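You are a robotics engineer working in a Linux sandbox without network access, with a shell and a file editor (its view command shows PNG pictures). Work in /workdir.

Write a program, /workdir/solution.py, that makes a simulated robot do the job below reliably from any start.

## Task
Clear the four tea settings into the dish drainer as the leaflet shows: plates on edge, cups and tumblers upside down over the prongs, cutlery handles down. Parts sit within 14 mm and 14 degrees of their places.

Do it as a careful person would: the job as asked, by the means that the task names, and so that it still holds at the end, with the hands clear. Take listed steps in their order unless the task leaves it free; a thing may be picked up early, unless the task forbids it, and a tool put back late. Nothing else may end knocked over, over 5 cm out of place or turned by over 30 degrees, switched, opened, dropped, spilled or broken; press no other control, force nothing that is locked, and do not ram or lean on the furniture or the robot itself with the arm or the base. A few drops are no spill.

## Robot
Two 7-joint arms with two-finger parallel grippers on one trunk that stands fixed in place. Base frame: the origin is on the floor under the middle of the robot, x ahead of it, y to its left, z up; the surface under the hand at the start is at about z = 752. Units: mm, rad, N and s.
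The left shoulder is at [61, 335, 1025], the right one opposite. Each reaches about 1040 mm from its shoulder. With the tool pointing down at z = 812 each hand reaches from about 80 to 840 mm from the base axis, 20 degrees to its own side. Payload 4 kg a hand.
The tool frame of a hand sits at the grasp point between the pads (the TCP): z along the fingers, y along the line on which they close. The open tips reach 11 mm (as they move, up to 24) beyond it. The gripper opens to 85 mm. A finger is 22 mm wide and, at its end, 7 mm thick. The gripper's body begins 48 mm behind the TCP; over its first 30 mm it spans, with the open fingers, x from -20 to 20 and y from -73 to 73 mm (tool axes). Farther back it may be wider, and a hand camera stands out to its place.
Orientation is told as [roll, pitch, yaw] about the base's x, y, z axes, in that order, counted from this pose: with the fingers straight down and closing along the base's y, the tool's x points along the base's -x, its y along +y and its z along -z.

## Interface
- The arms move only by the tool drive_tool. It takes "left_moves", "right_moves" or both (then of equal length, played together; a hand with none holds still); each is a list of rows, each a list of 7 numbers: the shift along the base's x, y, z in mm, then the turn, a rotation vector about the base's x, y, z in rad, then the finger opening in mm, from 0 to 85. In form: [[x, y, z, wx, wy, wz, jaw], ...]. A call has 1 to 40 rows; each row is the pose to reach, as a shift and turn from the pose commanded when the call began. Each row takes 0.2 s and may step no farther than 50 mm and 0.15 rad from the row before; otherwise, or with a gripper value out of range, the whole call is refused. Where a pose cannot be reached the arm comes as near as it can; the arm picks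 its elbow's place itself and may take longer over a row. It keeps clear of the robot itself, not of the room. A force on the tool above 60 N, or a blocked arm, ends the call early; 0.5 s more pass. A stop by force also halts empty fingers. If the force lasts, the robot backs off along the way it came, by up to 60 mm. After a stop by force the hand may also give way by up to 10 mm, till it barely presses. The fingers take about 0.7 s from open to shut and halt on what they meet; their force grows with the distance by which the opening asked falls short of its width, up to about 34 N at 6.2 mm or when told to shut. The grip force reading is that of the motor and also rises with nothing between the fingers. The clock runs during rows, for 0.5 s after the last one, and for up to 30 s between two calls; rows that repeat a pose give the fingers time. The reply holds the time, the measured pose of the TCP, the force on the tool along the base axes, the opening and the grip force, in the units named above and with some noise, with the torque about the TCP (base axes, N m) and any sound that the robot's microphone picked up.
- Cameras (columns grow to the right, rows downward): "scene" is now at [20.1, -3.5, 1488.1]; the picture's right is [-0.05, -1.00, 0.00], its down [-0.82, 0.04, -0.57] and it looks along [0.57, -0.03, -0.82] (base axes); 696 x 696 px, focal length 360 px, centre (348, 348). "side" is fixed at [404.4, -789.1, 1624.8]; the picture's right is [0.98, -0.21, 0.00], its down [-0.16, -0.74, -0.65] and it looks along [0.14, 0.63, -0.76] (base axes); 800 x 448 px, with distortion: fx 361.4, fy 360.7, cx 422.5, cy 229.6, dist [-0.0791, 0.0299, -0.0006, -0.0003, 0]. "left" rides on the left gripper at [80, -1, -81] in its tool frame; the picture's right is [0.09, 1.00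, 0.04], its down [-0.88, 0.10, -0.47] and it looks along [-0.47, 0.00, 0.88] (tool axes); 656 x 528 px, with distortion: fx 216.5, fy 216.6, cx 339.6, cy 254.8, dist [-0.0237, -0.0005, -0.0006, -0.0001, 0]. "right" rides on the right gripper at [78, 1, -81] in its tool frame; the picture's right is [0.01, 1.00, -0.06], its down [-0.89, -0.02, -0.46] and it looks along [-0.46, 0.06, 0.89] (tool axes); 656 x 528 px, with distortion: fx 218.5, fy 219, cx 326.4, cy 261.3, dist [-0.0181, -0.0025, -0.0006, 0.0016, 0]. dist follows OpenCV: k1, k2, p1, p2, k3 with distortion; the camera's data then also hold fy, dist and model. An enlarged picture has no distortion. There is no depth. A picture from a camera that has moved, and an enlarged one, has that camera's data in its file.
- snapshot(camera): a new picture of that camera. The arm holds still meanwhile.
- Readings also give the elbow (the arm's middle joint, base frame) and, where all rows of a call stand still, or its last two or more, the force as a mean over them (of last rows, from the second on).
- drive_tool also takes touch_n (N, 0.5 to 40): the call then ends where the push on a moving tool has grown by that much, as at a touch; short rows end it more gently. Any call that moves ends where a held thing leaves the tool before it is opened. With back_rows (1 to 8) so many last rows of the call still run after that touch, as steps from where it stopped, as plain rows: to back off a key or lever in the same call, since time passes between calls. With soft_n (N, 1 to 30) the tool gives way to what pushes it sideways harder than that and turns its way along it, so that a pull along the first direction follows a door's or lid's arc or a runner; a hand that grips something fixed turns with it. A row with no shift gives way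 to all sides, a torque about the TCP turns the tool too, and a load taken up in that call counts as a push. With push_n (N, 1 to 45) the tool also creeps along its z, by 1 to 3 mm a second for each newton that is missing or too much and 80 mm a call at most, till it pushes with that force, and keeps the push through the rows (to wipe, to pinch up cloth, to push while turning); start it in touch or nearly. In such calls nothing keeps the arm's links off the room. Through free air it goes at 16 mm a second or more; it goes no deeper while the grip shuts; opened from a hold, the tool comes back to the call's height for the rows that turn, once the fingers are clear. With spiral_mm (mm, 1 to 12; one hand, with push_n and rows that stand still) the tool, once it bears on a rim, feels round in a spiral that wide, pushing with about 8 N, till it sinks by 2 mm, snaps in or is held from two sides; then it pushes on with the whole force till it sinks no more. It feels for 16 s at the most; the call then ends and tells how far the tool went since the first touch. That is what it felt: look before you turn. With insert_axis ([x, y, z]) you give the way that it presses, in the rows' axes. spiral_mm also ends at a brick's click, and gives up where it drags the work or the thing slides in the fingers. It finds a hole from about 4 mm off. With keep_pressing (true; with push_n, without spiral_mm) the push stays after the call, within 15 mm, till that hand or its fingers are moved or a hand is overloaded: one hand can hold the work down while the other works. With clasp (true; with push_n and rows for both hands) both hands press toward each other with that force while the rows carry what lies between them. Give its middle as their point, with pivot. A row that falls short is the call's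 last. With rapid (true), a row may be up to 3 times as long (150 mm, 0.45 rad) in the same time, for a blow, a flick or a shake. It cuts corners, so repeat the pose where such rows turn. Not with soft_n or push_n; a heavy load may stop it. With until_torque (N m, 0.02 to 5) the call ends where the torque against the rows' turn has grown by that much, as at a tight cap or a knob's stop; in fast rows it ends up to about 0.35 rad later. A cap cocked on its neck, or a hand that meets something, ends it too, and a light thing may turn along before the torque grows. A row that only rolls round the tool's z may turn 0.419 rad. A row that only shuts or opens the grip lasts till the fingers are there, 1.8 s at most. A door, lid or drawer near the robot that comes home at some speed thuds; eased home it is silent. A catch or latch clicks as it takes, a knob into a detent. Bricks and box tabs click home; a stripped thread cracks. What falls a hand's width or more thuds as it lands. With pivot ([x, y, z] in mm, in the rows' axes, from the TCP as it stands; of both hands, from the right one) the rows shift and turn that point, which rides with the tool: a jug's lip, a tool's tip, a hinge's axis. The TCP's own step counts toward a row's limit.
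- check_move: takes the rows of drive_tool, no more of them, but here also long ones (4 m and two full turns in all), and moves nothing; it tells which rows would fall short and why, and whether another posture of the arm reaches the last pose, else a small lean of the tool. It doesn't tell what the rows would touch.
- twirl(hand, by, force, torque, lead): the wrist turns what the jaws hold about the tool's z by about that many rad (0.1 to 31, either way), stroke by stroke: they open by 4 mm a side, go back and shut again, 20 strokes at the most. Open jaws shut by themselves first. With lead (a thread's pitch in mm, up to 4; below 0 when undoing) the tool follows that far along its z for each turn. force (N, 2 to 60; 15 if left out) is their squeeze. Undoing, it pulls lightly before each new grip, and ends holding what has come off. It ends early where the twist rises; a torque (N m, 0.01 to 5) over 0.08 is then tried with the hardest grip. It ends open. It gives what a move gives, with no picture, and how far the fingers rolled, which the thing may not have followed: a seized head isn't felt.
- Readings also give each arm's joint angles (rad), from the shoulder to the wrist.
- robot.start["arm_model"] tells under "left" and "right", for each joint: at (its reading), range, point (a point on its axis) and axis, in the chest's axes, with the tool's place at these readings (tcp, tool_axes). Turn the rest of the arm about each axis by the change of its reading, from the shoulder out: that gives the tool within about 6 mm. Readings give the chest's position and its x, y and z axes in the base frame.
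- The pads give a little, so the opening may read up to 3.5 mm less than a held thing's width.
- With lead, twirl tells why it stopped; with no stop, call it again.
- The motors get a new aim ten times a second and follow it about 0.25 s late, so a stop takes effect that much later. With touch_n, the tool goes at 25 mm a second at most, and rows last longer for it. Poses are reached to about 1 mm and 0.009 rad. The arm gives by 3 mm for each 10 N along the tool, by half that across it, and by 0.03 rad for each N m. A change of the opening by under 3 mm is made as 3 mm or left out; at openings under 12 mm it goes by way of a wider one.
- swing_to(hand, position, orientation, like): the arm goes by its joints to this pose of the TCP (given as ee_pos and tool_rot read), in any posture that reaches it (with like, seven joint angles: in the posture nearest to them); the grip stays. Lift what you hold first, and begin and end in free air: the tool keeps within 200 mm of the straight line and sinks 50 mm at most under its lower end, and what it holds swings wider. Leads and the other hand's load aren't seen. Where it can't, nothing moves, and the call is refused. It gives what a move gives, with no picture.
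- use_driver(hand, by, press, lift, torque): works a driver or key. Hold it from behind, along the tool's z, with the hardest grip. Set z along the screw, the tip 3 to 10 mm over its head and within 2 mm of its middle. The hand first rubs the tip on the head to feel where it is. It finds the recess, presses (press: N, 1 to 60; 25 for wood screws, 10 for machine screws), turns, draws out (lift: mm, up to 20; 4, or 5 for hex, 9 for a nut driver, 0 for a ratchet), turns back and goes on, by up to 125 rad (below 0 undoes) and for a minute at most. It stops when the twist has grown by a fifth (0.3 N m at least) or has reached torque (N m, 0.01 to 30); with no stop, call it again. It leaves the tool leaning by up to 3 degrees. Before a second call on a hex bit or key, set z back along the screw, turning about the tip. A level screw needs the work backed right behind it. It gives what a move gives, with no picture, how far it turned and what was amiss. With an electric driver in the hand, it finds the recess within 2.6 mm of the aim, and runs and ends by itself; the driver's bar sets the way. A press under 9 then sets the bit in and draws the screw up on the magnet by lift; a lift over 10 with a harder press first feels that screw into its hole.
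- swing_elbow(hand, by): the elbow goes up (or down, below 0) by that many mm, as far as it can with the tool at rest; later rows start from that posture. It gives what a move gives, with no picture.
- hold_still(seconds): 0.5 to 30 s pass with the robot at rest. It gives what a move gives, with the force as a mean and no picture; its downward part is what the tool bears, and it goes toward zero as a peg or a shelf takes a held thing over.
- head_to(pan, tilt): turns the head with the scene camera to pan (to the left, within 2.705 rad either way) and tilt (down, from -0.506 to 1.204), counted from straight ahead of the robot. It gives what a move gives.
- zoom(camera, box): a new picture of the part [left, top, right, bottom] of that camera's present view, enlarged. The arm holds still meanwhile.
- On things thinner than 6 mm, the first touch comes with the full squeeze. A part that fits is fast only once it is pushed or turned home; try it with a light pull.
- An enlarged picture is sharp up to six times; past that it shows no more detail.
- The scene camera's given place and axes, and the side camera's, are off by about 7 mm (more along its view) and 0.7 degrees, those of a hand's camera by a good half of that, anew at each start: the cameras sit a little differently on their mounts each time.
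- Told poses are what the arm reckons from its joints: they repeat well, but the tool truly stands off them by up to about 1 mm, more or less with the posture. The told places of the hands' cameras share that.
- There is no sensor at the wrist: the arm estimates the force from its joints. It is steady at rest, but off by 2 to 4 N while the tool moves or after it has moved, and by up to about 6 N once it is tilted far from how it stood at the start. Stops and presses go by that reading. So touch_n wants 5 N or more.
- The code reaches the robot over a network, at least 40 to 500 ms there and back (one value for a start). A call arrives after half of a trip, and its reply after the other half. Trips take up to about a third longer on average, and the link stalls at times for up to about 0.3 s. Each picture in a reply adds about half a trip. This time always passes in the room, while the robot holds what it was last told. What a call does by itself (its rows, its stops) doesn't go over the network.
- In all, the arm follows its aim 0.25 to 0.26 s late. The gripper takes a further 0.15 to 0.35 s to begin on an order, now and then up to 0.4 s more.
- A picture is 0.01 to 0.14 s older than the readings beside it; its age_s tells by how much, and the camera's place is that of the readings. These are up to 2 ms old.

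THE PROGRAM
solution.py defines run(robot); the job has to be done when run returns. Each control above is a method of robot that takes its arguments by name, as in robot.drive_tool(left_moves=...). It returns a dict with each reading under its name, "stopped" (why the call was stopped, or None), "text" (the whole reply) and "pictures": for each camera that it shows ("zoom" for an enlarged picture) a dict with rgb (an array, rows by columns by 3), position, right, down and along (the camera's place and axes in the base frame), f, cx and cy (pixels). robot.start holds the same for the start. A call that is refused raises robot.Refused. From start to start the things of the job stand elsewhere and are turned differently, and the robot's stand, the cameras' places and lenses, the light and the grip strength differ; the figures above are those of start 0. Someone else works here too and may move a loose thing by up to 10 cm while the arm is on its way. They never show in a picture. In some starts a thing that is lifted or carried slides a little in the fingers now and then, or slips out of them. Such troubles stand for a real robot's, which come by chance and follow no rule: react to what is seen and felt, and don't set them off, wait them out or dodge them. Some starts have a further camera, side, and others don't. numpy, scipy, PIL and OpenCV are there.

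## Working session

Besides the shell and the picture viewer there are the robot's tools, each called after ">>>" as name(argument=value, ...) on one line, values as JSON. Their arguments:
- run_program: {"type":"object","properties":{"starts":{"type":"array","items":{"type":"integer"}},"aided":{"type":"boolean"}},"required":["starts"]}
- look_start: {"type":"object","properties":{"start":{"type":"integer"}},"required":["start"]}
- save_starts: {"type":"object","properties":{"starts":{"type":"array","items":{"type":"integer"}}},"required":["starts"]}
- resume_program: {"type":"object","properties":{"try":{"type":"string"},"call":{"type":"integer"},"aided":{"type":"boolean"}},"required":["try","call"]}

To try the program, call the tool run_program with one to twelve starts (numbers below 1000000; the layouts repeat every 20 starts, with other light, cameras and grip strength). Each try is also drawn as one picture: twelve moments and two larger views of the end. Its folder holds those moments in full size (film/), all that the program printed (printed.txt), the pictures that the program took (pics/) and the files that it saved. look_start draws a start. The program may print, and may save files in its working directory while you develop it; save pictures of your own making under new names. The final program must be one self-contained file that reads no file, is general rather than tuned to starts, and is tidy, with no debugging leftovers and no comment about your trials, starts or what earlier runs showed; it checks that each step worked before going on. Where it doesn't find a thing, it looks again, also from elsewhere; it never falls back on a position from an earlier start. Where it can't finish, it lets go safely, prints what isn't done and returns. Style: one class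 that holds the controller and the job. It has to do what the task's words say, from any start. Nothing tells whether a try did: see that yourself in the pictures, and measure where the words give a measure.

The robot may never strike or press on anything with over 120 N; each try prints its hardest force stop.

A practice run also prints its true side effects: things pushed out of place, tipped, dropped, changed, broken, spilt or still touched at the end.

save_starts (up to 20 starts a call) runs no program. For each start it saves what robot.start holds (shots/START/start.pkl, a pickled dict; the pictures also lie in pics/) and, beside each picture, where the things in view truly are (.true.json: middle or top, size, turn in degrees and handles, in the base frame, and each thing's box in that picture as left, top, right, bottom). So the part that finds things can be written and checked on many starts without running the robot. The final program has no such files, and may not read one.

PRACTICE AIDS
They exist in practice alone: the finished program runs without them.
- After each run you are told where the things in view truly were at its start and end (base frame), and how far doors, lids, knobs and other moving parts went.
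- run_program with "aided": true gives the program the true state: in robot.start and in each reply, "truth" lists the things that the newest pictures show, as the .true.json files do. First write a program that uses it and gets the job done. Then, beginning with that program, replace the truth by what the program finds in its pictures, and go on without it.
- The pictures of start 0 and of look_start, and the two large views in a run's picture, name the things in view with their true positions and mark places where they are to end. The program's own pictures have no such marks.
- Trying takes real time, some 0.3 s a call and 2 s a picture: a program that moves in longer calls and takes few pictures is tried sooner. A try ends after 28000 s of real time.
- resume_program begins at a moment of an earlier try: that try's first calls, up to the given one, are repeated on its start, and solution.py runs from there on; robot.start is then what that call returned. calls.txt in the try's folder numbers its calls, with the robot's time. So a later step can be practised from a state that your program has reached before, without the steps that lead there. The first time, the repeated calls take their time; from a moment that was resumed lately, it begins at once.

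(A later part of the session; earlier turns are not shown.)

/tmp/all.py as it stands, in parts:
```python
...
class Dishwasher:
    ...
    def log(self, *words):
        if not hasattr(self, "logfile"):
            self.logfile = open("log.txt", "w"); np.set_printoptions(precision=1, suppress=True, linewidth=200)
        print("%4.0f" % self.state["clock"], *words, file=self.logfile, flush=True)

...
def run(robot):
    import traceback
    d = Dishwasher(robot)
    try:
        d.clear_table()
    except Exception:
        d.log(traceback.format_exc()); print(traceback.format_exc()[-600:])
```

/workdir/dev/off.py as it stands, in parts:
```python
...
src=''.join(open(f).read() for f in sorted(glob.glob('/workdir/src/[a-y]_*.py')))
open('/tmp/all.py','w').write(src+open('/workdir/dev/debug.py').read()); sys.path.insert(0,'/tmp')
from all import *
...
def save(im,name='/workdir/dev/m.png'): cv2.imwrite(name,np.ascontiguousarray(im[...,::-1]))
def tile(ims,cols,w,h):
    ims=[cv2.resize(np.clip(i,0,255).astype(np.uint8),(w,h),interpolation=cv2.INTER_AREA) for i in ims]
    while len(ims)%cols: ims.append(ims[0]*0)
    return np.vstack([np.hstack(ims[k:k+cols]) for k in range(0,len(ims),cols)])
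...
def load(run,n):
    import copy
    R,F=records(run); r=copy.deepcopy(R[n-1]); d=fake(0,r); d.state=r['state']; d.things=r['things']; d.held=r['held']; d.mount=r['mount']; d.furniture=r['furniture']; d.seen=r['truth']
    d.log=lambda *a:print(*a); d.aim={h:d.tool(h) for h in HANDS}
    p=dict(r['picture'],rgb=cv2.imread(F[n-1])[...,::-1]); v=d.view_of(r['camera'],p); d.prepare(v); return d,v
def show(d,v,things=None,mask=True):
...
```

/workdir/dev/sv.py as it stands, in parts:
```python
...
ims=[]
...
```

```bash
cd /workdir && export OMP_NUM_THREADS=1 OPENBLAS_NUM_THREADS=1; cat dev/sv.py; cat > dev/sw.py <<'E'
# python3 dev/sw.py COLS run:n[r] ...   (r = raw)
import sys; sys.path.insert(0,'/workdir/dev')
from off import *
cols=int(sys.argv[1]); ims=[]; run=None
for a in sys.argv[2:]:
    if ':' in a: run,a=a.split(':'); run=run.replace('s','_start')
    d,v=load(run,int(a.rstrip('r')))
    im=np.ascontiguousarray(np.clip(v.rgb*1.25,0,255).astype(np.uint8)) if a.endswith('r') else show(d,v,mask=False)
    im=cv2.resize(im,(660,530)); cv2.putText(im,run[9:]+':'+a+' '+v.camera,(5,20),0,.7,(255,255,0),2); ims.append(im)
w=min(660,1800//cols); save(tile(ims,cols,w,w*530//660))
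E
python3 -W ignore dev/sw.py 3 019s22:52r 53r 019s24:104r 105r 019s27:168r 169r
```

```text
from off import *
ims=[]
for a in sys.argv[2:]:
    if 'start' in a: run=a; continue
    d,v=load(run,int(a.rstrip('r'))); im=show(d,v,[] if a[-1]=='r' else None,a[-1]!='r'); cv2.putText(im,run[-2:]+':'+a,(5,25),0,.9,(255,255,0),2); ims.append(im)
c=int(sys.argv[1]); w=min(656,1800//c); save(tile(ims,c,w,int(w*.85)))
```

View /workdir/dev/m.png

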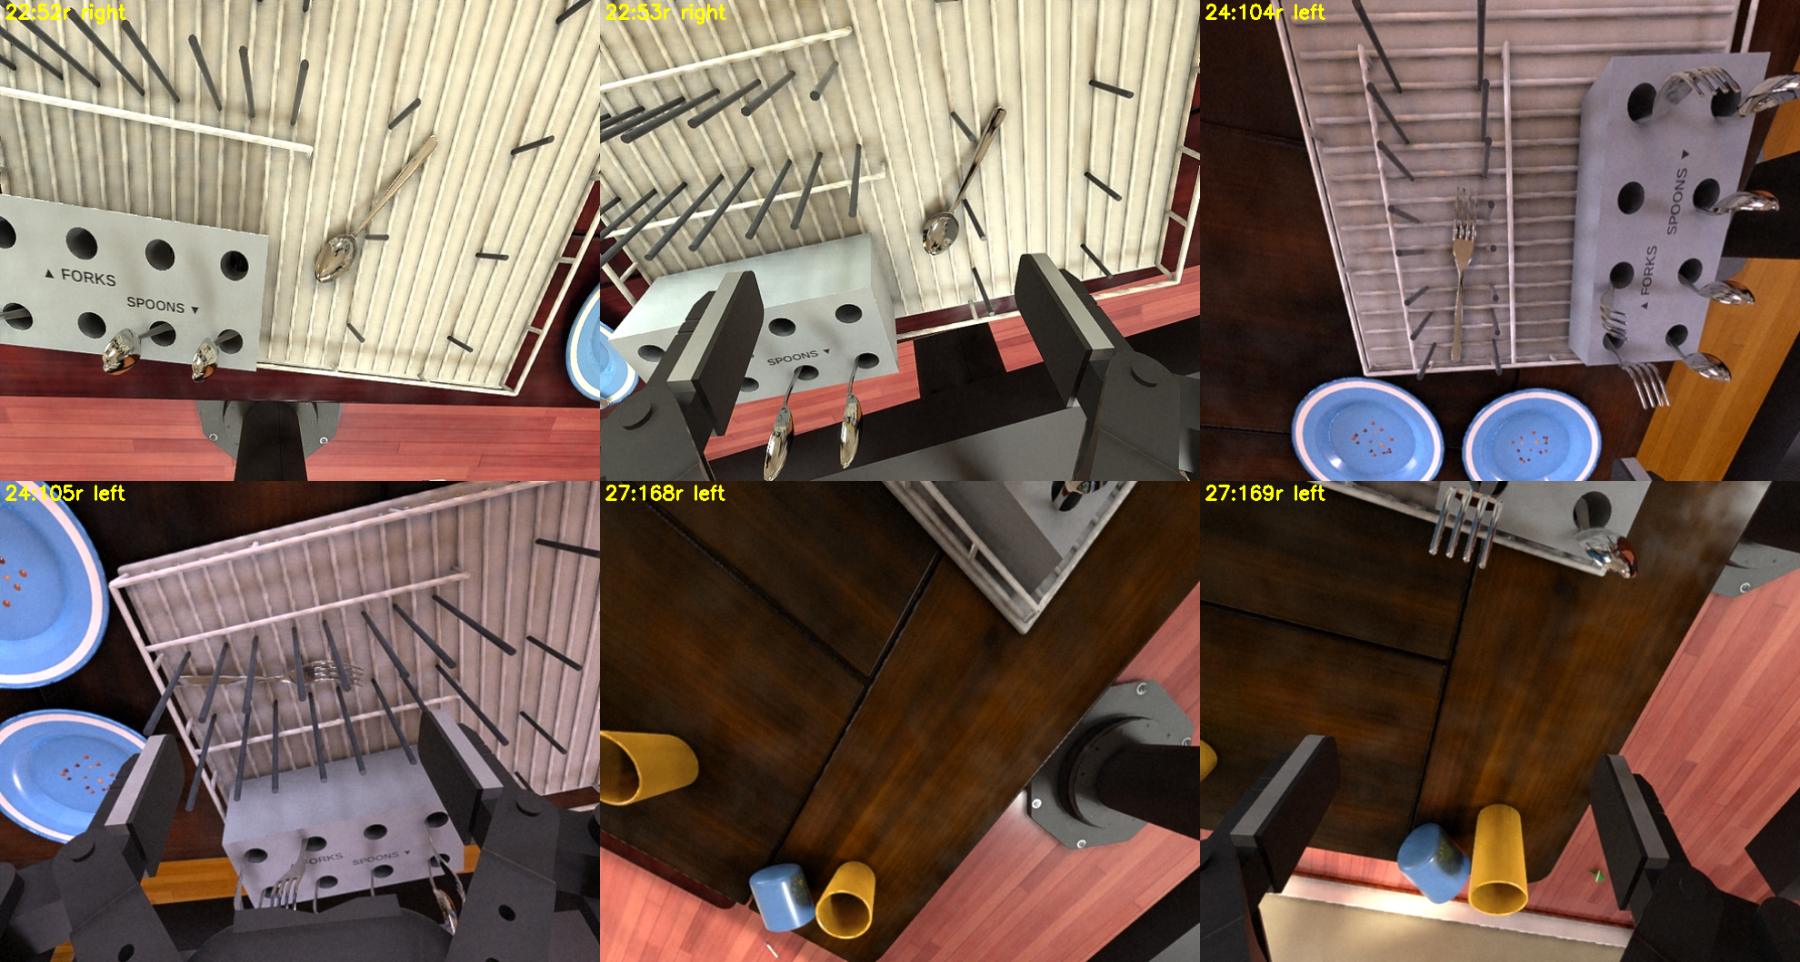

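```bash
cd /workdir; cat > dev/g.sh <<'E'
# g.sh run pattern before after
grep -B$3 -A$4 -E "$2" /workdir/runs/$(echo $1 | sed s/s/_start/)/log.txt | grep -v "  drainer" | sed -e "s/'box.*//" -e "s/'size': \[[^]]*\],//" -e "s/\['clock.*//" -e 's/  */ /g' -e 's/\[ /[/g' -e 's/\. / /g' -e 's/\.\]/]/g' -e 's/-0 /0 /g'| cut -c1-${5:-190}
E
for s in 21 24 26 28; do echo == $s; sh dev/g.sh 019s$s "TROUBLE a (fork|spoon) does not sit" 14 0 | grep -v "place \(left\|right\)\|meet"; done
```

```text
== 21
 554 SEAT fork 1 [-7 0.9 0.9] [-0.8 -7.5 7.8]
 554 ===== inspect
 559 v102 FIT fork 0.83 [468 191 820] y80 t96 | err [0.5 -1.4 0.8] y79 t96 [-1.1 6.1 -1 ] d [0.1 -0.1 -0.2 -0.7 0.4 -2.3] 0 0.76 0.88
 559 SEAT fork 0 [-6.9 -0.5 0.2] [-0.6 -6.4 5.1]
 562 v104 FIT fork 0.70 [463 148 820] y74 t98 | err [5.1 41.9 1.2] y77 t95 [0.8 4.2 -0.8] d [-0.4 -0.4 -0.3 -0.9 1 -0.6] 0 0.60 0.79
 562 SEAT fork 1 [-6.5 0.5 0.6] [-1.8 -8.4 7.3]
 565 v106 FIT fork 0.67 [458 105 818] y73 t95 | err [-0.3 -1 -0.8] y77 t95 [1.7 7.9 -1.3] d [0.3 -0.1 -1.1 0.4 -0.2 -1.6] 0 0.62 0.71
 565 SEAT fork 2 [-5.9 0.7 -1.3] [-1 -4.6 4.3]
 569 v108 FIT fork 0.69 [453 63 818] y77 t102 | err [0.1 -0.5 1.1] y76 t101 [0.4 7.4 -2.1] d [0.6 -0.7 -0.9 -2.6 0.9 -3.1] 0 0.63 0.74
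 569 SEAT fork 3 [-6.7 1.4 -1.4] [-1.8 -11.9 4.8]
 572 v110 FIT fork 0.65 [453 63 818] y77 t101 | err [0 -0.6 0.9] y76 t101 [0.7 7.9 -2.2] d [-0.1 0 -0.2 0.6 0.2 2.6] 0 0.58 0.75 0.50 0.75
 572 SEAT fork 3 [-6.7 1.3 -1.6] [-1.8 -11.3 7.5]
 577 v112 FIT fork 0.65 [453 64 818] y77 t101 | err [0 -0.4 0.9] y76 t101 [0.7 7.9 -2.2] d [0.1 0.1 -0.1 0.1 0.2 1.2] 0 0.59 0.76 0.48 0.76 0.43 0.76
 577 SEAT fork 3 [-6.8 1.4 -1.7] [-1.9 -11.3 8.7]
 577 TROUBLE a fork does not sit in its place
== 24
 662 TROUBLE no hand gets at a fork
 662 ===== fork 6
 662 TROUBLE no hand gets at a fork
 662 ===== fork 7
 662 TROUBLE no hand gets at a fork
 662 ===== inspect
 672 v107 FIT fork 0.72 [458 188 830] y100 t94 | err [2.8 0.4 2.4] y89 t94 [-2.2 4.6 -0.6] d [1.6 0.9 0.1 -0.8 0.1 0.5] 0 0.68 0.75
 672 SEAT fork 0 [-6.6 1.7 1.7] [0 -4.4 3.1]
 676 v109 FIT fork 0.47 [473 143 827] y41 t106 | err [18.4 -44.8 -0.8] y89 t94 [-19 -4.8 3.3] d [11.6 0.3 -5.1 -21.2 -3.4 -96 ] 1 0.36 0.58
 676 SEAT fork 1 [-4.4 10.4 -1.4] [-3.4 -24.4 -98.2]
 681 v111 FIT fork 0.49 [472 142 827] y39 t105 | err [16.6 -45.5 -0.9] y89 t94 [-18 -3.2 2.6] d [-1.8 -0.7 -0.2 1.3 -1.5 -1.7] 0 0.24 0.62 0.19 0.62
 681 SEAT fork 1 [-4 8.6 -1.6] [-3.5 -22.2 -100.1]
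 686 v113 FIT fork 0.47 [471 142 827] y35 t105 | err [16.2 -46.2 -1.5] y89 t94 [-18.4 -1.8 2.4] d [-0.4 -0.7 -0.6 1.3 0.3 -0.6] 0 0.20 0.62 0.20 0.62 0.39 0.51
 686 SEAT fork 1 [-3.4 8.1 -2.1] [-4.9 -21.4 -100.6]
 686 TROUBLE a fork does not sit in its place
== 26
 107 gripped 6.1 want 6.0 [0.9, -1.0, -0.1]
 120 v24 FIT spoon 0.63 [455 0 1032] y-90 t38 | err [-0.2 0 0.6] y-90 t39 [-0.1 1.1 1.4] d [-0.3 0 -0.4 1.1 0.5 -0.2] 0 0.64 0.50 0.70
 127 taken 23.5 want 23.8 [0.4, -0.7, 0.9] [-1.2, -2.5, -1.0]
 139 v26 FIT spoon 0.54 [410 -47 879] y121 t93 | err [0.1 0.1 -0.9] y141 t93 [-1.8 4.2 -0.5] d [1.7 -1.5 0.9 -3.1 -1.7 0.6] 0 0.51 0.57
 144 seated at -0.1 [0.9, -0.6, 1.8]
 151 v29 FIT spoon 0.37 [404 -42 809] y159 t94 | err [0.5 2 1.4] y148 t95 [1.6 2.6 0 ] d [-4.9 2.2 -0.4 -0.8 -13.2 -3.5] 1 0.43 0.40
 151 SEAT spoon 3 [-2.9 -5.2 -0.5] [13.1 -4.2 -4 ]
 155 v31 FIT spoon 0.37 [403 -42 809] y162 t92 | err [0 2.3 1.4] y148 t95 [1.1 3.4 -0.1] d [-0.6 0.2 0.1 1.3 0.3 -2.2] 0 0.43 0.40 0.23 0.38
 155 SEAT spoon 3 [-3.1 -5.8 -0.4] [12.7 -3.1 -6.4]
 159 v33 FIT spoon 0.41 [403 -42 810] y160 t92 | err [-0.1 1.6 1.5] y148 t95 [1.2 2.8 0 ] d [0 -0.7 0.1 0 -0.3 -2.9] 0 0.42 0.37 0.23 0.36 0.56 0.38
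 159 SEAT spoon 3 [-2.5 -5.8 -0.3] [12.9 -3.4 -9.2]
 159 TROUBLE a spoon does not sit in its place
--
 671 v120 FIT fork 0.60 [456 1 818] y84 t98 | err [0.4 -3 1.5] y85 t95 [-0.8 4.8 -0.8] d [-0.4 -0.7 -1.2 0.1 0.6 -0.5] 0 0.60 0.58
 671 SEAT fork 2 [-3.5 0 0.7] [-0.2 -7.7 -6 ]
 675 v122 FIT fork 0.61 [456 -39 818] y83 t95 | err [1.1 -0.5 1.4] y85 t94 [-0.6 7.5 -1.1] d [0.1 -0.2 -1 -1.8 0.6 1.1] 0 0.59 0.61
 675 SEAT fork 3 [-6.3 0.3 0.6] [-0.6 -4.9 2.7]
 680 v124 FIT spoon 0.54 [410 85 811] y85 t95 | err [-0.1 -1.1 0.8] y88 t94 [-0.4 2.2 -0.2] d [-0.8 -0.3 0.1 -0.5 -0.3 -6.5] 0 0.51 0.54
 680 SEAT spoon 0 [-0.1 -0.9 0.9] [-0.1 -4.9 -4.8]
 684 v126 FIT spoon 0.50 [409 44 810] y69 t94 | err [-0.5 -42.1 0 ] y88 t94 [-1.3 3.7 -0.3] d [-0.4 0 0 0 0.5 -0.8] 0 0.42 0.57
 684 SEAT spoon 1 [-2.4 -0.7 0.2] [-1.2 -3.5 -1.5]
 687 v128 FIT spoon 0.55 [409 0 809] y86 t96 | err [1.3 -0.2 -0.8] y87 t96 [-0.4 0.9 -0.1] d [1.6 -0.2 0.2 -0.1 -0.3 9.2] 0 0.46 0.63
 687 SEAT spoon 2 [-1.5 -0.2 -0.7] [-1 -6.1 12.7]
 692 v130 FIT spoon 0.48 [409 -2 809] y87 t97 | err [0.7 -2 -0.7] y87 t96 [-0.4 -0.4 0 ] d [-0.6 -1.8 0.1 -1.3 0.1 0.6] 0 0.44 0.57 0.32 0.57
 692 SEAT spoon 2 [0.3 -0.7 -0.5] [-1.2 -7.4 13.4]
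 696 v132 FIT spoon 0.50 [408 -1 809] y81 t97 | err [-0.2 -1.4 -1.3] y87 t96 [-1.2 -0.5 0.1] d [-0.9 0.6 -0.7 0 1.6 6.3] 0 0.38 0.62 0.32 0.62 0.38 0.62
 696 SEAT spoon 2 [-0.3 -1.6 -1.2] [-2.3 -7.4 19.8]
 696 TROUBLE a spoon does not sit in its place
== 28
 600 short: left stopped in row 14 (left hand): the force on the tool changed by as much as was asked; the commanded pose now lies on the row's line, as far along as the tool got [-0.1 0.7 -
 600 seated at 4.6 [-2.0, 0.7, 0.7]
 609 v100 FIT fork 0.59 [519 229 825] y103 t98 | err [2 -41.8 5.6] y91 t95 [-1.3 4.6 -0.9] d [-0.9 2.8 0.1 -4.4 -0.6 9 ] 0 0.54 0.59
 609 SEAT fork 1 [-7.7 -0.5 4.7] [0.7 -8 9 ]
 609 ===== inspect
 614 v102 FIT fork 0.77 [516 271 819] y81 t96 | err [-0.8 0.1 0.2] y91 t95 [-4 6.4 -1.1] d [-1.1 -0.4 -1.1 -1.1 2.2 0 ] 0 0.22 0.82
 614 SEAT fork 0 [-5.7 -0.7 -0.7] [-1.7 -5.8 6.9]
 618 v104 FIT fork 0.58 [519 229 825] y105 t98 | err [2.3 -41.6 5.6] y91 t95 [-1 4.4 -0.8] d [0.3 0.2 0 -0.3 0.1 2.6] 0 0.55 0.57
 618 SEAT fork 1 [-7.8 -0.2 4.6] [0.8 -8.3 11.5]
 622 v106 FIT fork 0.56 [519 229 824] y98 t99 | err [1.9 -41.9 4.9] y91 t95 [-1.9 3.9 -0.8] d [-0.3 -0.4 -0.7 -0.5 1 0.3] 0 0.54 0.60 0.38 0.60
 622 SEAT fork 1 [-7.5 -0.6 3.9] [-0.2 -8.7 11.9]
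 627 v108 FIT fork 0.55 [519 229 823] y91 t99 | err [1.9 -42.3 3.8] y91 t95 [-2.9 3.2 -0.7] d [-0.1 -0.4 -1 -0.6 1.1 0.8] 0 0.51 0.63 0.43 0.63 0.18 0.72
 627 SEAT fork 1 [-7.1 -0.7 2.9] [-1.4 -9.1 12.8]
 627 TROUBLE a fork does not sit in its place
```

```bash
cd /workdir/dev && export OMP_NUM_THREADS=1 OPENBLAS_NUM_THREADS=1; cat > t14.py <<'E'
from off import *
ims=[]
for run,n in (('019_start26',127),('019_start26',128),('019_start26',129),('019_start26',131),('019_start21',107),('019_start21',108)):
    d,v=load(run,n); im=np.ascontiguousarray(np.clip(v.rgb*1.25,0,255).astype(np.uint8))
    if n==127: print([t for t in d.seen if 'spoon' in t['name']][:1])
    for t in d.seen:
        b=t.get('box'); 
        if isinstance(b,dict): b=list(b.values())[0]
        if b: cv2.rectangle(im,tuple(map(int,b[:2])),tuple(map(int,b[2:])),(0,255,0),1)
    ims.append(im)
save(tile(ims,3,600,520))
E
python3 -W ignore t14.py
```

```text
[{'name': 'coffee spoon', 'centre': [408.0, -43.0, 810.0], 'size': [116.0, 24.0, 12.0], 'yaw': 87.0, 'tilt': 96, 'foot_top_z': [751.0, 868.0], 'handles': [[408.0, -45.0, 794.0]]}]
```

View /workdir/dev/m.png

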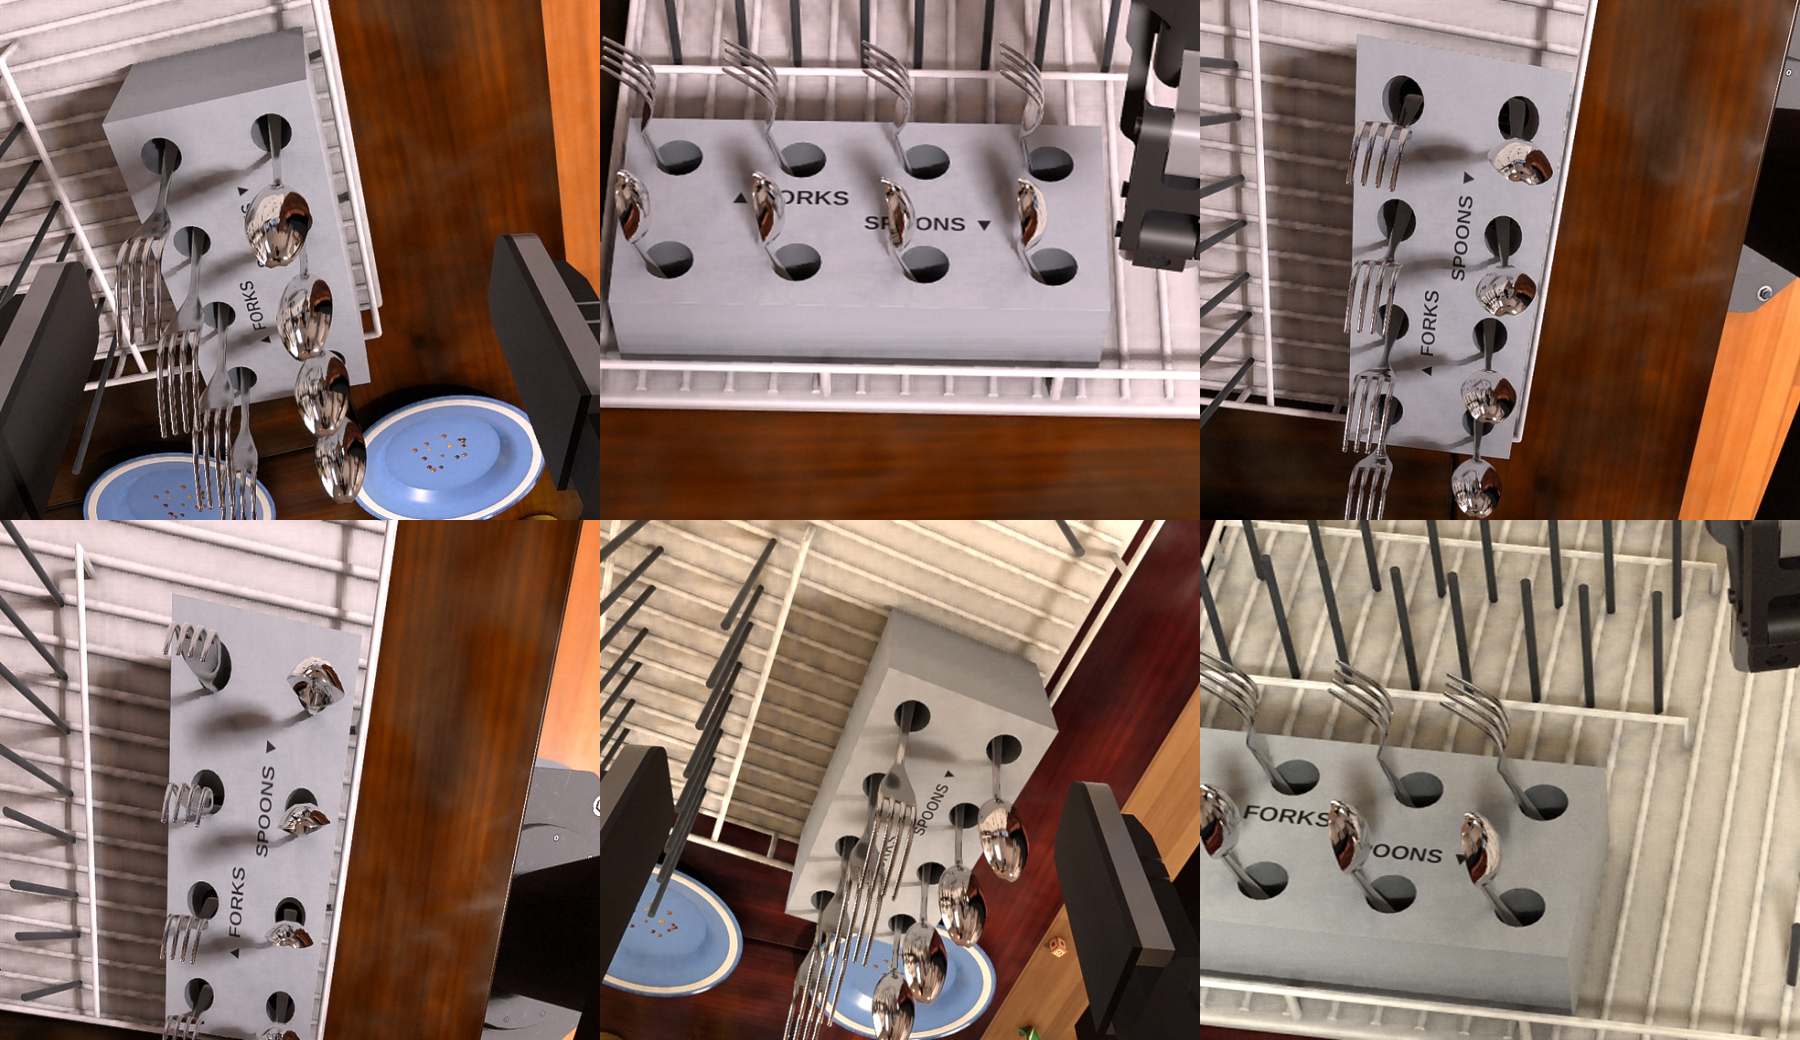

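```bash
cd /workdir; sh dev/g.sh 019s21 "TROUBLE a plate" 7 0 170| grep -v "short\|=====\|place left"; echo == 42;  sh dev/g.sh 019s42 "TROUBLE the grip missed" 5 4 150;  echo == 28;  sh dev/g.sh 019s28 "TROUBLE .*cup" 5 4 170 | grep -v "=====\|meet\|place [lr]"; echo == 29;  sh dev/g.sh 019s29 "TROUBLE .*cup has" 8 1 170;  echo == 26;  sh dev/g.sh 019s26 "TROUBLE .*cup has" 7 8 170
```

```text
 669 gripped 9.2 want 4.0 [1.1, -1.0, 7.9]
 687 v139 FIT plate 0.32 [570 118 919] y173 t90 | err [-0.7 -7.9 6.3] y-10 t95 d [0 0 0 0 0 0] 1 0.16 0.08
 697 seated at 10.1 [0.8, -0.4, -0.4]
 700 TROUBLE a plate did not go down into its place
 703 v143 FIT plate 0.72 [570 119 917] y172 t91 | err [1.5 0 5 ] y-7 t90 d [0.7 1.6 -2.1 1.1 -1.2 -0.7] 0 0.73 0.69
 713 seated at 8.8 [0.1, 0.3, -1.2]
 715 TROUBLE a plate did not go down into its place
--
 826 v167 FIT plate 0.66 [590 170 817] y2 t88 | err [11.3 3.1 -14.6] y-7 t88 d [13.2 4.7 -16.6 1.3 -0.1 0 ] 1 0.69 0.74
 826 SEAT plate 0 [-8.4 13.2 -14.5] [0 -1.8 0.1]
 830 v169 FIT plate 0.71 [590 170 817] y1 t88 | err [11.1 3.2 -14.5] y-7 t88 d [-0.2 0.1 0.1 0.2 -0.2 0 ] 0 0.69 0.74 0.55 0.89
 830 SEAT plate 0 [-8.4 13 -14.4] [0 -1.5 0.1]
 835 v171 FIT plate 0.64 [587 169 818] y8 t87 | err [8.4 2 -13.9] y-7 t88 d [-2.8 -1.2 0.6 -1.3 0 0 ] 0 0.73 0.61 0.65 0.76 0.11 0.77
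 835 SEAT plate 0 [-6.9 10.4 -13.8] [0 -2.8 0 ]
 835 TROUBLE a plate does not sit in its place
--
 854 v179 refit plate 0.68 [583 171 818] y8 t87 | err [4.2 3.8 -13.9] y-7 t88 d [0.4 0.7 0 0 0 0 ]
 858 gripped 5.2 want 4.0 [-2.0, -0.8, -0.8]
 865 v181 FIT plate 0.77 [577 161 921] y66 t89 | err [6.5 3.4 -9.6] y-6 t88 d [1.1 -2.7 2.4 -1.3 0.4 1 ] 0 0.84 0.64
 869 seated at 65.3 [0.1, -1.2, 0.3]
 871 TROUBLE a plate did not go down into its place
== 42
 730 ===== plate 0
 736 v123 refit plate 1.02 [683 268 755] y0 t0 | err [0 0.6 -0.2] y-104 t0 d [-0.7 0.9 0 0 0 0 ]
 736 pick left rim cost 0.2 z [0.2 -0.4 -0.9] jaw 22 [-0.6 0.9 -0.6 1.5 -0.1 0.7 -0.2]
 740 v124 refit plate 0.97 [683 268 755] y0 t0 | err [0.1 1 -0.2] y-104 t0 d [0.2 0.4 0 0 0 0 ]
 744 gripped 0.0 want 4.0 [-0.4, -0.8, 0.2]
 748 TROUBLE the grip missed a plate
 748 ===== plate 1
 751 v125 refit plate 0.12 [683 268 755] y0 t0 | err [-51.9 27 -0.2] y-104 t0 d [0 0 0 0 0 0]
 751 TROUBLE something is no longer where it was
 751 ===== plate 2
== 28
 882 pick left mouth cost 0.1 z [0 0 -1] jaw 71 [-0.9 0.7 -0.7 1.5 0.5 1.1 -0.8]
 886 v168 refit cup 0.93 [502 582 770] y-165 t0 d [-0.9 -0.1 0 0 0 -70 ]
 891 short: left None [-1.1 -2.7 -6.8 0 0 0 ] [-1 1 -0.9 1.5 0.9 1.1 0.1] 
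 891 gripped 55.1 want 50.7 [0.0, 0.7, 10.5]
 897 short: left None [1.7 1.9 7.1 0 0 0 ] [-0.9 0.8 -0.7 1.5 0.5 1.1 -0.8] 
 897 TROUBLE the grip missed a cup
 900 v169 refit cup 1.00 [519 585 770] y-117 t0 d [11.7 9.2 0 0 0 47.5]
 903 v170 refit tumbler 0.74 [608 545 781] y0 t0 | err [0.9 0.9 0.3] y81 t0 d [0.2 -0.8 0 0 0 0 ]
 903 v170 refit cup 0.99 [519 586 770] y-115 t0 d [-0.2 1.1 0 0 0 2.5]
--
1066 v194 FIT cup 0.78 [521 0 1037] y-180 t91 | err [-12.8 -0.2 15.1] y0 t90 d [-0.9 0.2 -1.6 1.6 157.5 1.5] 0 0.00 0.00 0.00
1071 short: left None [-0.5 -24.7 -0.7 0 2 0 ] [0.1 0.9 0.3 1.8 -1.6 1.8 -3.1] 
1072 short: left None [-0.9 -60.8 -1.1 0 2 0 ] [0.1 0.9 0.3 1.8 -1.6 1.8 -3.1] 
1072 taken 0.0 want 49.5 [0.4, -1.4, 0.4] [-2.9, 1.2, 2.6]
1075 TROUBLE the left hand did not get hold of a cup
1092 v197 FIT cup 0.77 [522 0 1039] y179 t89 | err [-13 0 15] y-1 t90 d [0.1 -0.5 0.4 -1.1 0.1 -0.5] 0 0.00 0.00 0.00
1099 taken 49.7 want 49.5 [-2.8, 0.7, 0.8] [0.6, -0.2, 3.7]
1119 v199 FIT cup 0.72 [495 -43 824] y119 t176 | err [-1.4 0.3 0.4] y119 t179 d [1.8 3.2 -0.9 4.2 2.6 -155.1] 0 0.00 0.00
1122 TROUBLE a cup has turned in the fingers
1132 v202 FIT cup 0.68 [496 -65 824] y-87 t175 | err [-1 -0.5 0 ] y-86 t177 d [-2.2 -0.8 -1.2 2 -4.1 0 ] 0 0.00 0.00
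== 29
1100 v183 refit cup 0.95 [670 -520 780] y158 t0 | err [-0.9 0.4 0.3] y156 t0 d [-0.4 0.3 0 0 0 0 ]
1106 gripped 50.7 want 51.4 [1.2, 0.1, 0.7]
1108 meet cost 5.6 [-0.6 1.1 -0.9 2 -1.2 0.9 0.6] [-0.3 0.8 -0.1 2 -1.3 1.6 0.5]
1128 v186 FIT cup 0.86 [427 1 1035] y12 t96 | err [17.1 0.9 -7.9] y-175 t95 d [1.2 -0.2 -0.5 12.4 -131.3 -12.8] 0 0.00 0.00 0.00
1139 taken 50.7 want 50.2 [-3.3, 9.0, 6.5] [0.8, -10.4, -3.1]
1142 place left 1 cost 2.6 z [0.2 -0.2 -1 ] [0.6 1 -0.9 1 0.9 1.2 2.6]
1158 v188 FIT cup 0.56 [520 -209 826] y48 t178 | err [0.3 -0.7 0.3] y45 t175 d [0.3 -3.1 -10.1 1.3 1.6 137.5] 0 0.00 0.00
1161 TROUBLE a cup has turned in the fingers
1161 ===== cup 1
== 26
1166 meet cost 6.7 [-0.5 1.3 -0.8 2.1 -1.5 1.1 -2.1] [-0.3 0.3 -0.3 2 -1.1 1.1 -0.2]
1181 v218 FIT cup 0.84 [462 2 1023] y18 t109 | err [-2.4 2.1 -7.9] y-4 t110 d [1 0.2 -0.9 4.7 49.7 16.2] 0 0.00 0.00 0.00
1189 taken 48.7 want 48.8 [1.4, 7.2, 4.0] [-3.3, -7.3, -4.6]
1192 place left 1 cost 2.6 z [0.2 -0.2 -1 ] [0.8 1 -0.1 0.8 0.1 1.1 -0.1]
1210 v220 FIT cup 0.49 [539 -237 815] y-141 t172 | err [-1.2 -0.1 2.9] y-140 t176 d [1.1 -0.2 -8.2 3.4 7.7 -49.8] 0 0.00 0.00
1216 TROUBLE a cup has turned in the fingers
1216 ===== cup 2
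1216 place left 1 cost 1.6 z [0.4 0 -0.9] [1.1 1 0.3 0.7 0 1.2 -1 ]
1222 v224 FIT cup 0.53 [541 -241 820] y-92 t170 | err [-5.5 -1.1 0 ] y-90 t173 d [-4.6 -0.1 -3.2 -0.3 10.2 -0.5] 0 0.00 0.00
1231 short: left stopped in row 11 (left hand): the force on the tool changed by as much as was asked; the commanded pose now lies on the row's line, as far along as the 
1231 seated at 4.0 [2.2, -1.5, -0.3]
1244 v228 FIT cup 0.56 [555 -237 782] y-91 t179 | err [-1.1 1.1 3.6] y-90 t180 d [9.4 4.3 -2.3 0.6 -1.1 0 ] 0 0.00 0.00
```

```bash
cd /workdir; sh dev/g.sh 019s27 "v169 found" 0 60 150| grep -v "short\|=====\|place left\|refit tumb" | head -32; echo == 29;  sh dev/g.sh 019s29 "TROUBLE .*cup has" 0 60 150 | grep -v "short\|=====\|refit tumb" | head -24; export OMP_NUM_THREADS=1 OPENBLAS_NUM_THREADS=1; python3 -W ignore dev/sw.py 3 019s28:167 168 019s21:138 139 019s27:170 171
```

```text
1045 v169 found cup 0.61 [576 437 787] y-135 t88 | err [-10.1 -9.6 11.9] y44 t89 
1051 v170 refit cup 0.86 [587 448 774] y44 t88 | err [0.8 1.3 -1.1] y44 t89 d [0.3 0.5 0 -109.6 119.8 5.2]
1060 v171 refit cup 0.81 [587 446 774] y44 t88 | err [1.2 -1 -1.1] y44 t89 d [0.4 -2.3 0 0 0 0 ]
1060 pick left mouth cost 9.8 z [0.6 -0.4 -0.7] jaw 62 [-0.8 0.6 -0.2 2 -1.2 0.7 -0.5]
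1064 v172 refit cup 0.90 [588 445 774] y44 t88 | err [1.8 -1.5 -1.1] y44 t89 d [0.6 -0.5 0 0 0 0 ]
1069 gripped 50.0 want 49.7 [-0.8, 3.8, 5.4]
1072 meet cost 3.3 [-0.3 1.1 -0.5 1.4 -1.2 1.3 -1.3] [-0.3 0.8 -1 0.9 0 1.4 -0.9]
1082 v175 FIT cup 0.83 [599 -3 1037] y-61 t129 | err [0 0.1 -0.1] y-60 t129 d [-0.2 2.8 -1.1 -0.5 0.1 0 ] 0 0.00 0.00 0.00
1091 taken 49.1 want 48.6 [1.0, -1.2, -0.1] [3.2, 3.2, 5.3]
1094 place right 0 cost 1.0 z [0.2 -0.2 -1 ] [0.1 1.1 -0.9 0.7 1 1.5 -1.4]
1100 v177 FIT cup 0.62 [748 -209 836] y-95 t178 | err [-0.6 0.1 -1 ] y-95 t179 d [0.4 -0.7 -0.7 1.7 1.8 -2.3] 0 0.00 0.00
1106 seated at 0.3 [-2.6, 0.7, 6.8]
1116 v180 FIT cup 0.68 [749 -208 792] y-92 t179 | err [0.3 0.7 0 ] y-94 t180 d [0.2 0.6 -1.5 1.1 0.7 0 ] 0 0.00 0.00
1116 SEAT cup 0 [-0.1 0.9 0.3] [-0.8 1.1 0.2]
1123 v181 refit cup 0.81 [543 -540 782] y-95 t0 | err [0.9 -0.2 0 ] y-95 t0 d [0.4 -0.1 0 0 0 2.5]
1123 pick right mouth cost 0.1 z [0 0 -1] jaw 70 [-0.8 0.7 -0.7 1.4 0.5 1.1 -2.4]
1127 v182 refit cup 0.82 [542 -540 782] y-95 t0 | err [-0.1 -0.5 0 ] y-95 t0 d [-1 -0.3 0 0 0 0 ]
1133 gripped 50.0 want 49.7 [-0.1, 0.5, -0.4]
1136 meet cost 4.2 [-0.5 1.3 -1.3 1.4 -0.4 0.9 -1.9] [-0.4 1 -0.6 1.4 -1 1.3 -1.5]
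1153 v185 FIT cup 0.72 [598 0 1036] y-18 t84 | err [-0.6 0.9 -0.4] y-20 t83 d [-0.8 1 -0.2 0.9 0 -0.9] 0 0.00 0.00 0.00
1161 taken 49.1 want 48.6 [3.1, 2.2, 5.3] [-2.3, -1.4, -0.8]
1181 v187 FIT cup 0.52 [552 -200 837] y-92 t173 | err [-0.7 0.3 -0.4] y-93 t179 d [-0.4 0.3 0.1 5.2 4.3 0.1] 0 0.00 0.00
1187 seated at 0.4 [0.7, 2.5, 9.2]
1203 v190 FIT cup 0.74 [553 -201 793] y-92 t178 | err [0.4 0.8 0.9] y-94 t180 d [0.5 0.8 -2.2 0.3 -2.4 0 ] 0 0.00 0.00
1203 SEAT cup 3 [1.1 1 1.1] [2.3 0.3 0.2]
1209 v191 refit cup 0.69 [779 -531 782] y-82 t0 | err [-0.5 0 0 ] y-83 t0 d [-0.6 0 0 0 0 -160 ]
1209 v191 refit cup 0.76 [691 -543 782] y-95 t0 d [-0.3 0.2 0 0 0 177.5]
1209 pick right mouth cost 0.5 z [0 0 -1] jaw 70 [-0.5 1 -0.5 0.7 0.4 1.5 -2.3]
1213 v192 refit cup 0.74 [690 -544 782] y-95 t0 d [-0.4 -0.5 0 0 0 0 ]
1219 gripped 50.0 want 49.7 [0.8, 0.7, -0.6]
1222 meet cost 5.8 [-0.6 1.3 -1.3 1.5 -0.4 0.7 -1.3] [-0.6 1.1 -1 1.5 -0.8 1 -1.1]
1239 v195 FIT cup 0.74 [603 0 1039] y-5 t84 d [-0.7 1.3 -0.2 1.8 -2.3 0.4] 0 0.00 0.00 0.00
== 29
1161 TROUBLE a cup has turned in the fingers
1161 TROUBLE a cup can't be passed to the other hand
1161 TROUBLE a cup can't be passed to the other hand
1161 TROUBLE a cup can't be passed to the other hand
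1179 v190 found cup 0.58 [645 276 780] y80 t0 | err [-2.7 -1.2 0.5] y77 t180 
1183 pick left mouth cost 0.4 z [-0.2 -0.1 -1 ] jaw 68 [-1.1 0.5 -1 2 0.3 1.2 2.5]
1193 gripped 47.7 want 47.8 [0.4, -0.7, 0.5]
1195 meet cost 3.9 [-0.7 0.5 -1 2.1 -1.3 0.7 1.3] [-0.8 1.7 -0.9 2.1 -1.1 1 1 ]
1219 v196 FIT tumbler 0.83 [418 -1 1042] y136 t61 d [-0.6 -1.1 -0.7 0.5 0.3 -0.5] 0 0.74 0.91 0.96
1227 taken 43.5 want 44.7 [-1.2, 1.5, 1.6] [-1.3, -0.2, 2.9]
1231 place right 0 cost 1.4 z [0 0 -1] [0.3 0.7 -0.1 1.2 0.1 1.3 0.4]
1243 v198 FIT tumbler 0.85 [581 -123 862] y-40 t179 d [0 -0.9 -0.7 -0.5 -0.5 -0.1] 0 0.79 0.89
1249 seated at 1.0 [0.4, -0.1, -0.3]
1258 v201 FIT tumbler 0.99 [581 -122 803] y-40 t180 d [-0.2 0.1 -1.4 0 0 0 ] 0 0.83 1.12
1258 SEAT tumbler 0 [-0.1 0.1 0.6] [0 0.2 0 ]
1265 pick left mouth cost 0.2 z [0 0 -1] jaw 68 [-0.4 0.3 -0.3 1.9 0.1 0.9 1.1]
1274 gripped 47.1 want 47.8 [-0.5, -0.6, 1.4]
1277 meet cost 3.2 [-0.7 1 -1 2.1 -1.3 0.8 0.1] [-0.9 1 -1 2.1 -1 0.9 0.2]
1293 v206 FIT tumbler 0.84 [418 0 1042] y178 t89 | err [0.1 -1 0.5] y-180 t90 d [-0.3 -0.5 -0.3 0.5 0.1 -0.4] 0 0.75 0.89 0.98
1300 taken 44.1 want 44.7 [-1.9, 1.0, 1.4] [-0.5, -1.7, 3.4]
1303 place right 1 cost 1.2 z [0 0 -1] [0.3 0.5 -0.2 1.5 0.1 1.2 -0.1]
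1312 v208 FIT tumbler 0.91 [514 -122 862] y-50 t179 | err [-0.4 -0.7 0.6] y-164 t179 d [-0.2 -0.7 -0.1 -0.2 -0.6 0.1] 0 0.87 0.93
1318 seated at 0.5 [0.1, 0.1, 0.1]
1328 v211 FIT tumbler 1.01 [514 -121 803] y-50 t180 | err [0.2 -1.1 -0.1] y-163 t180 d [0.7 0 -1.8 0.2 0.1 0 ] 0 0.83 1.14
```

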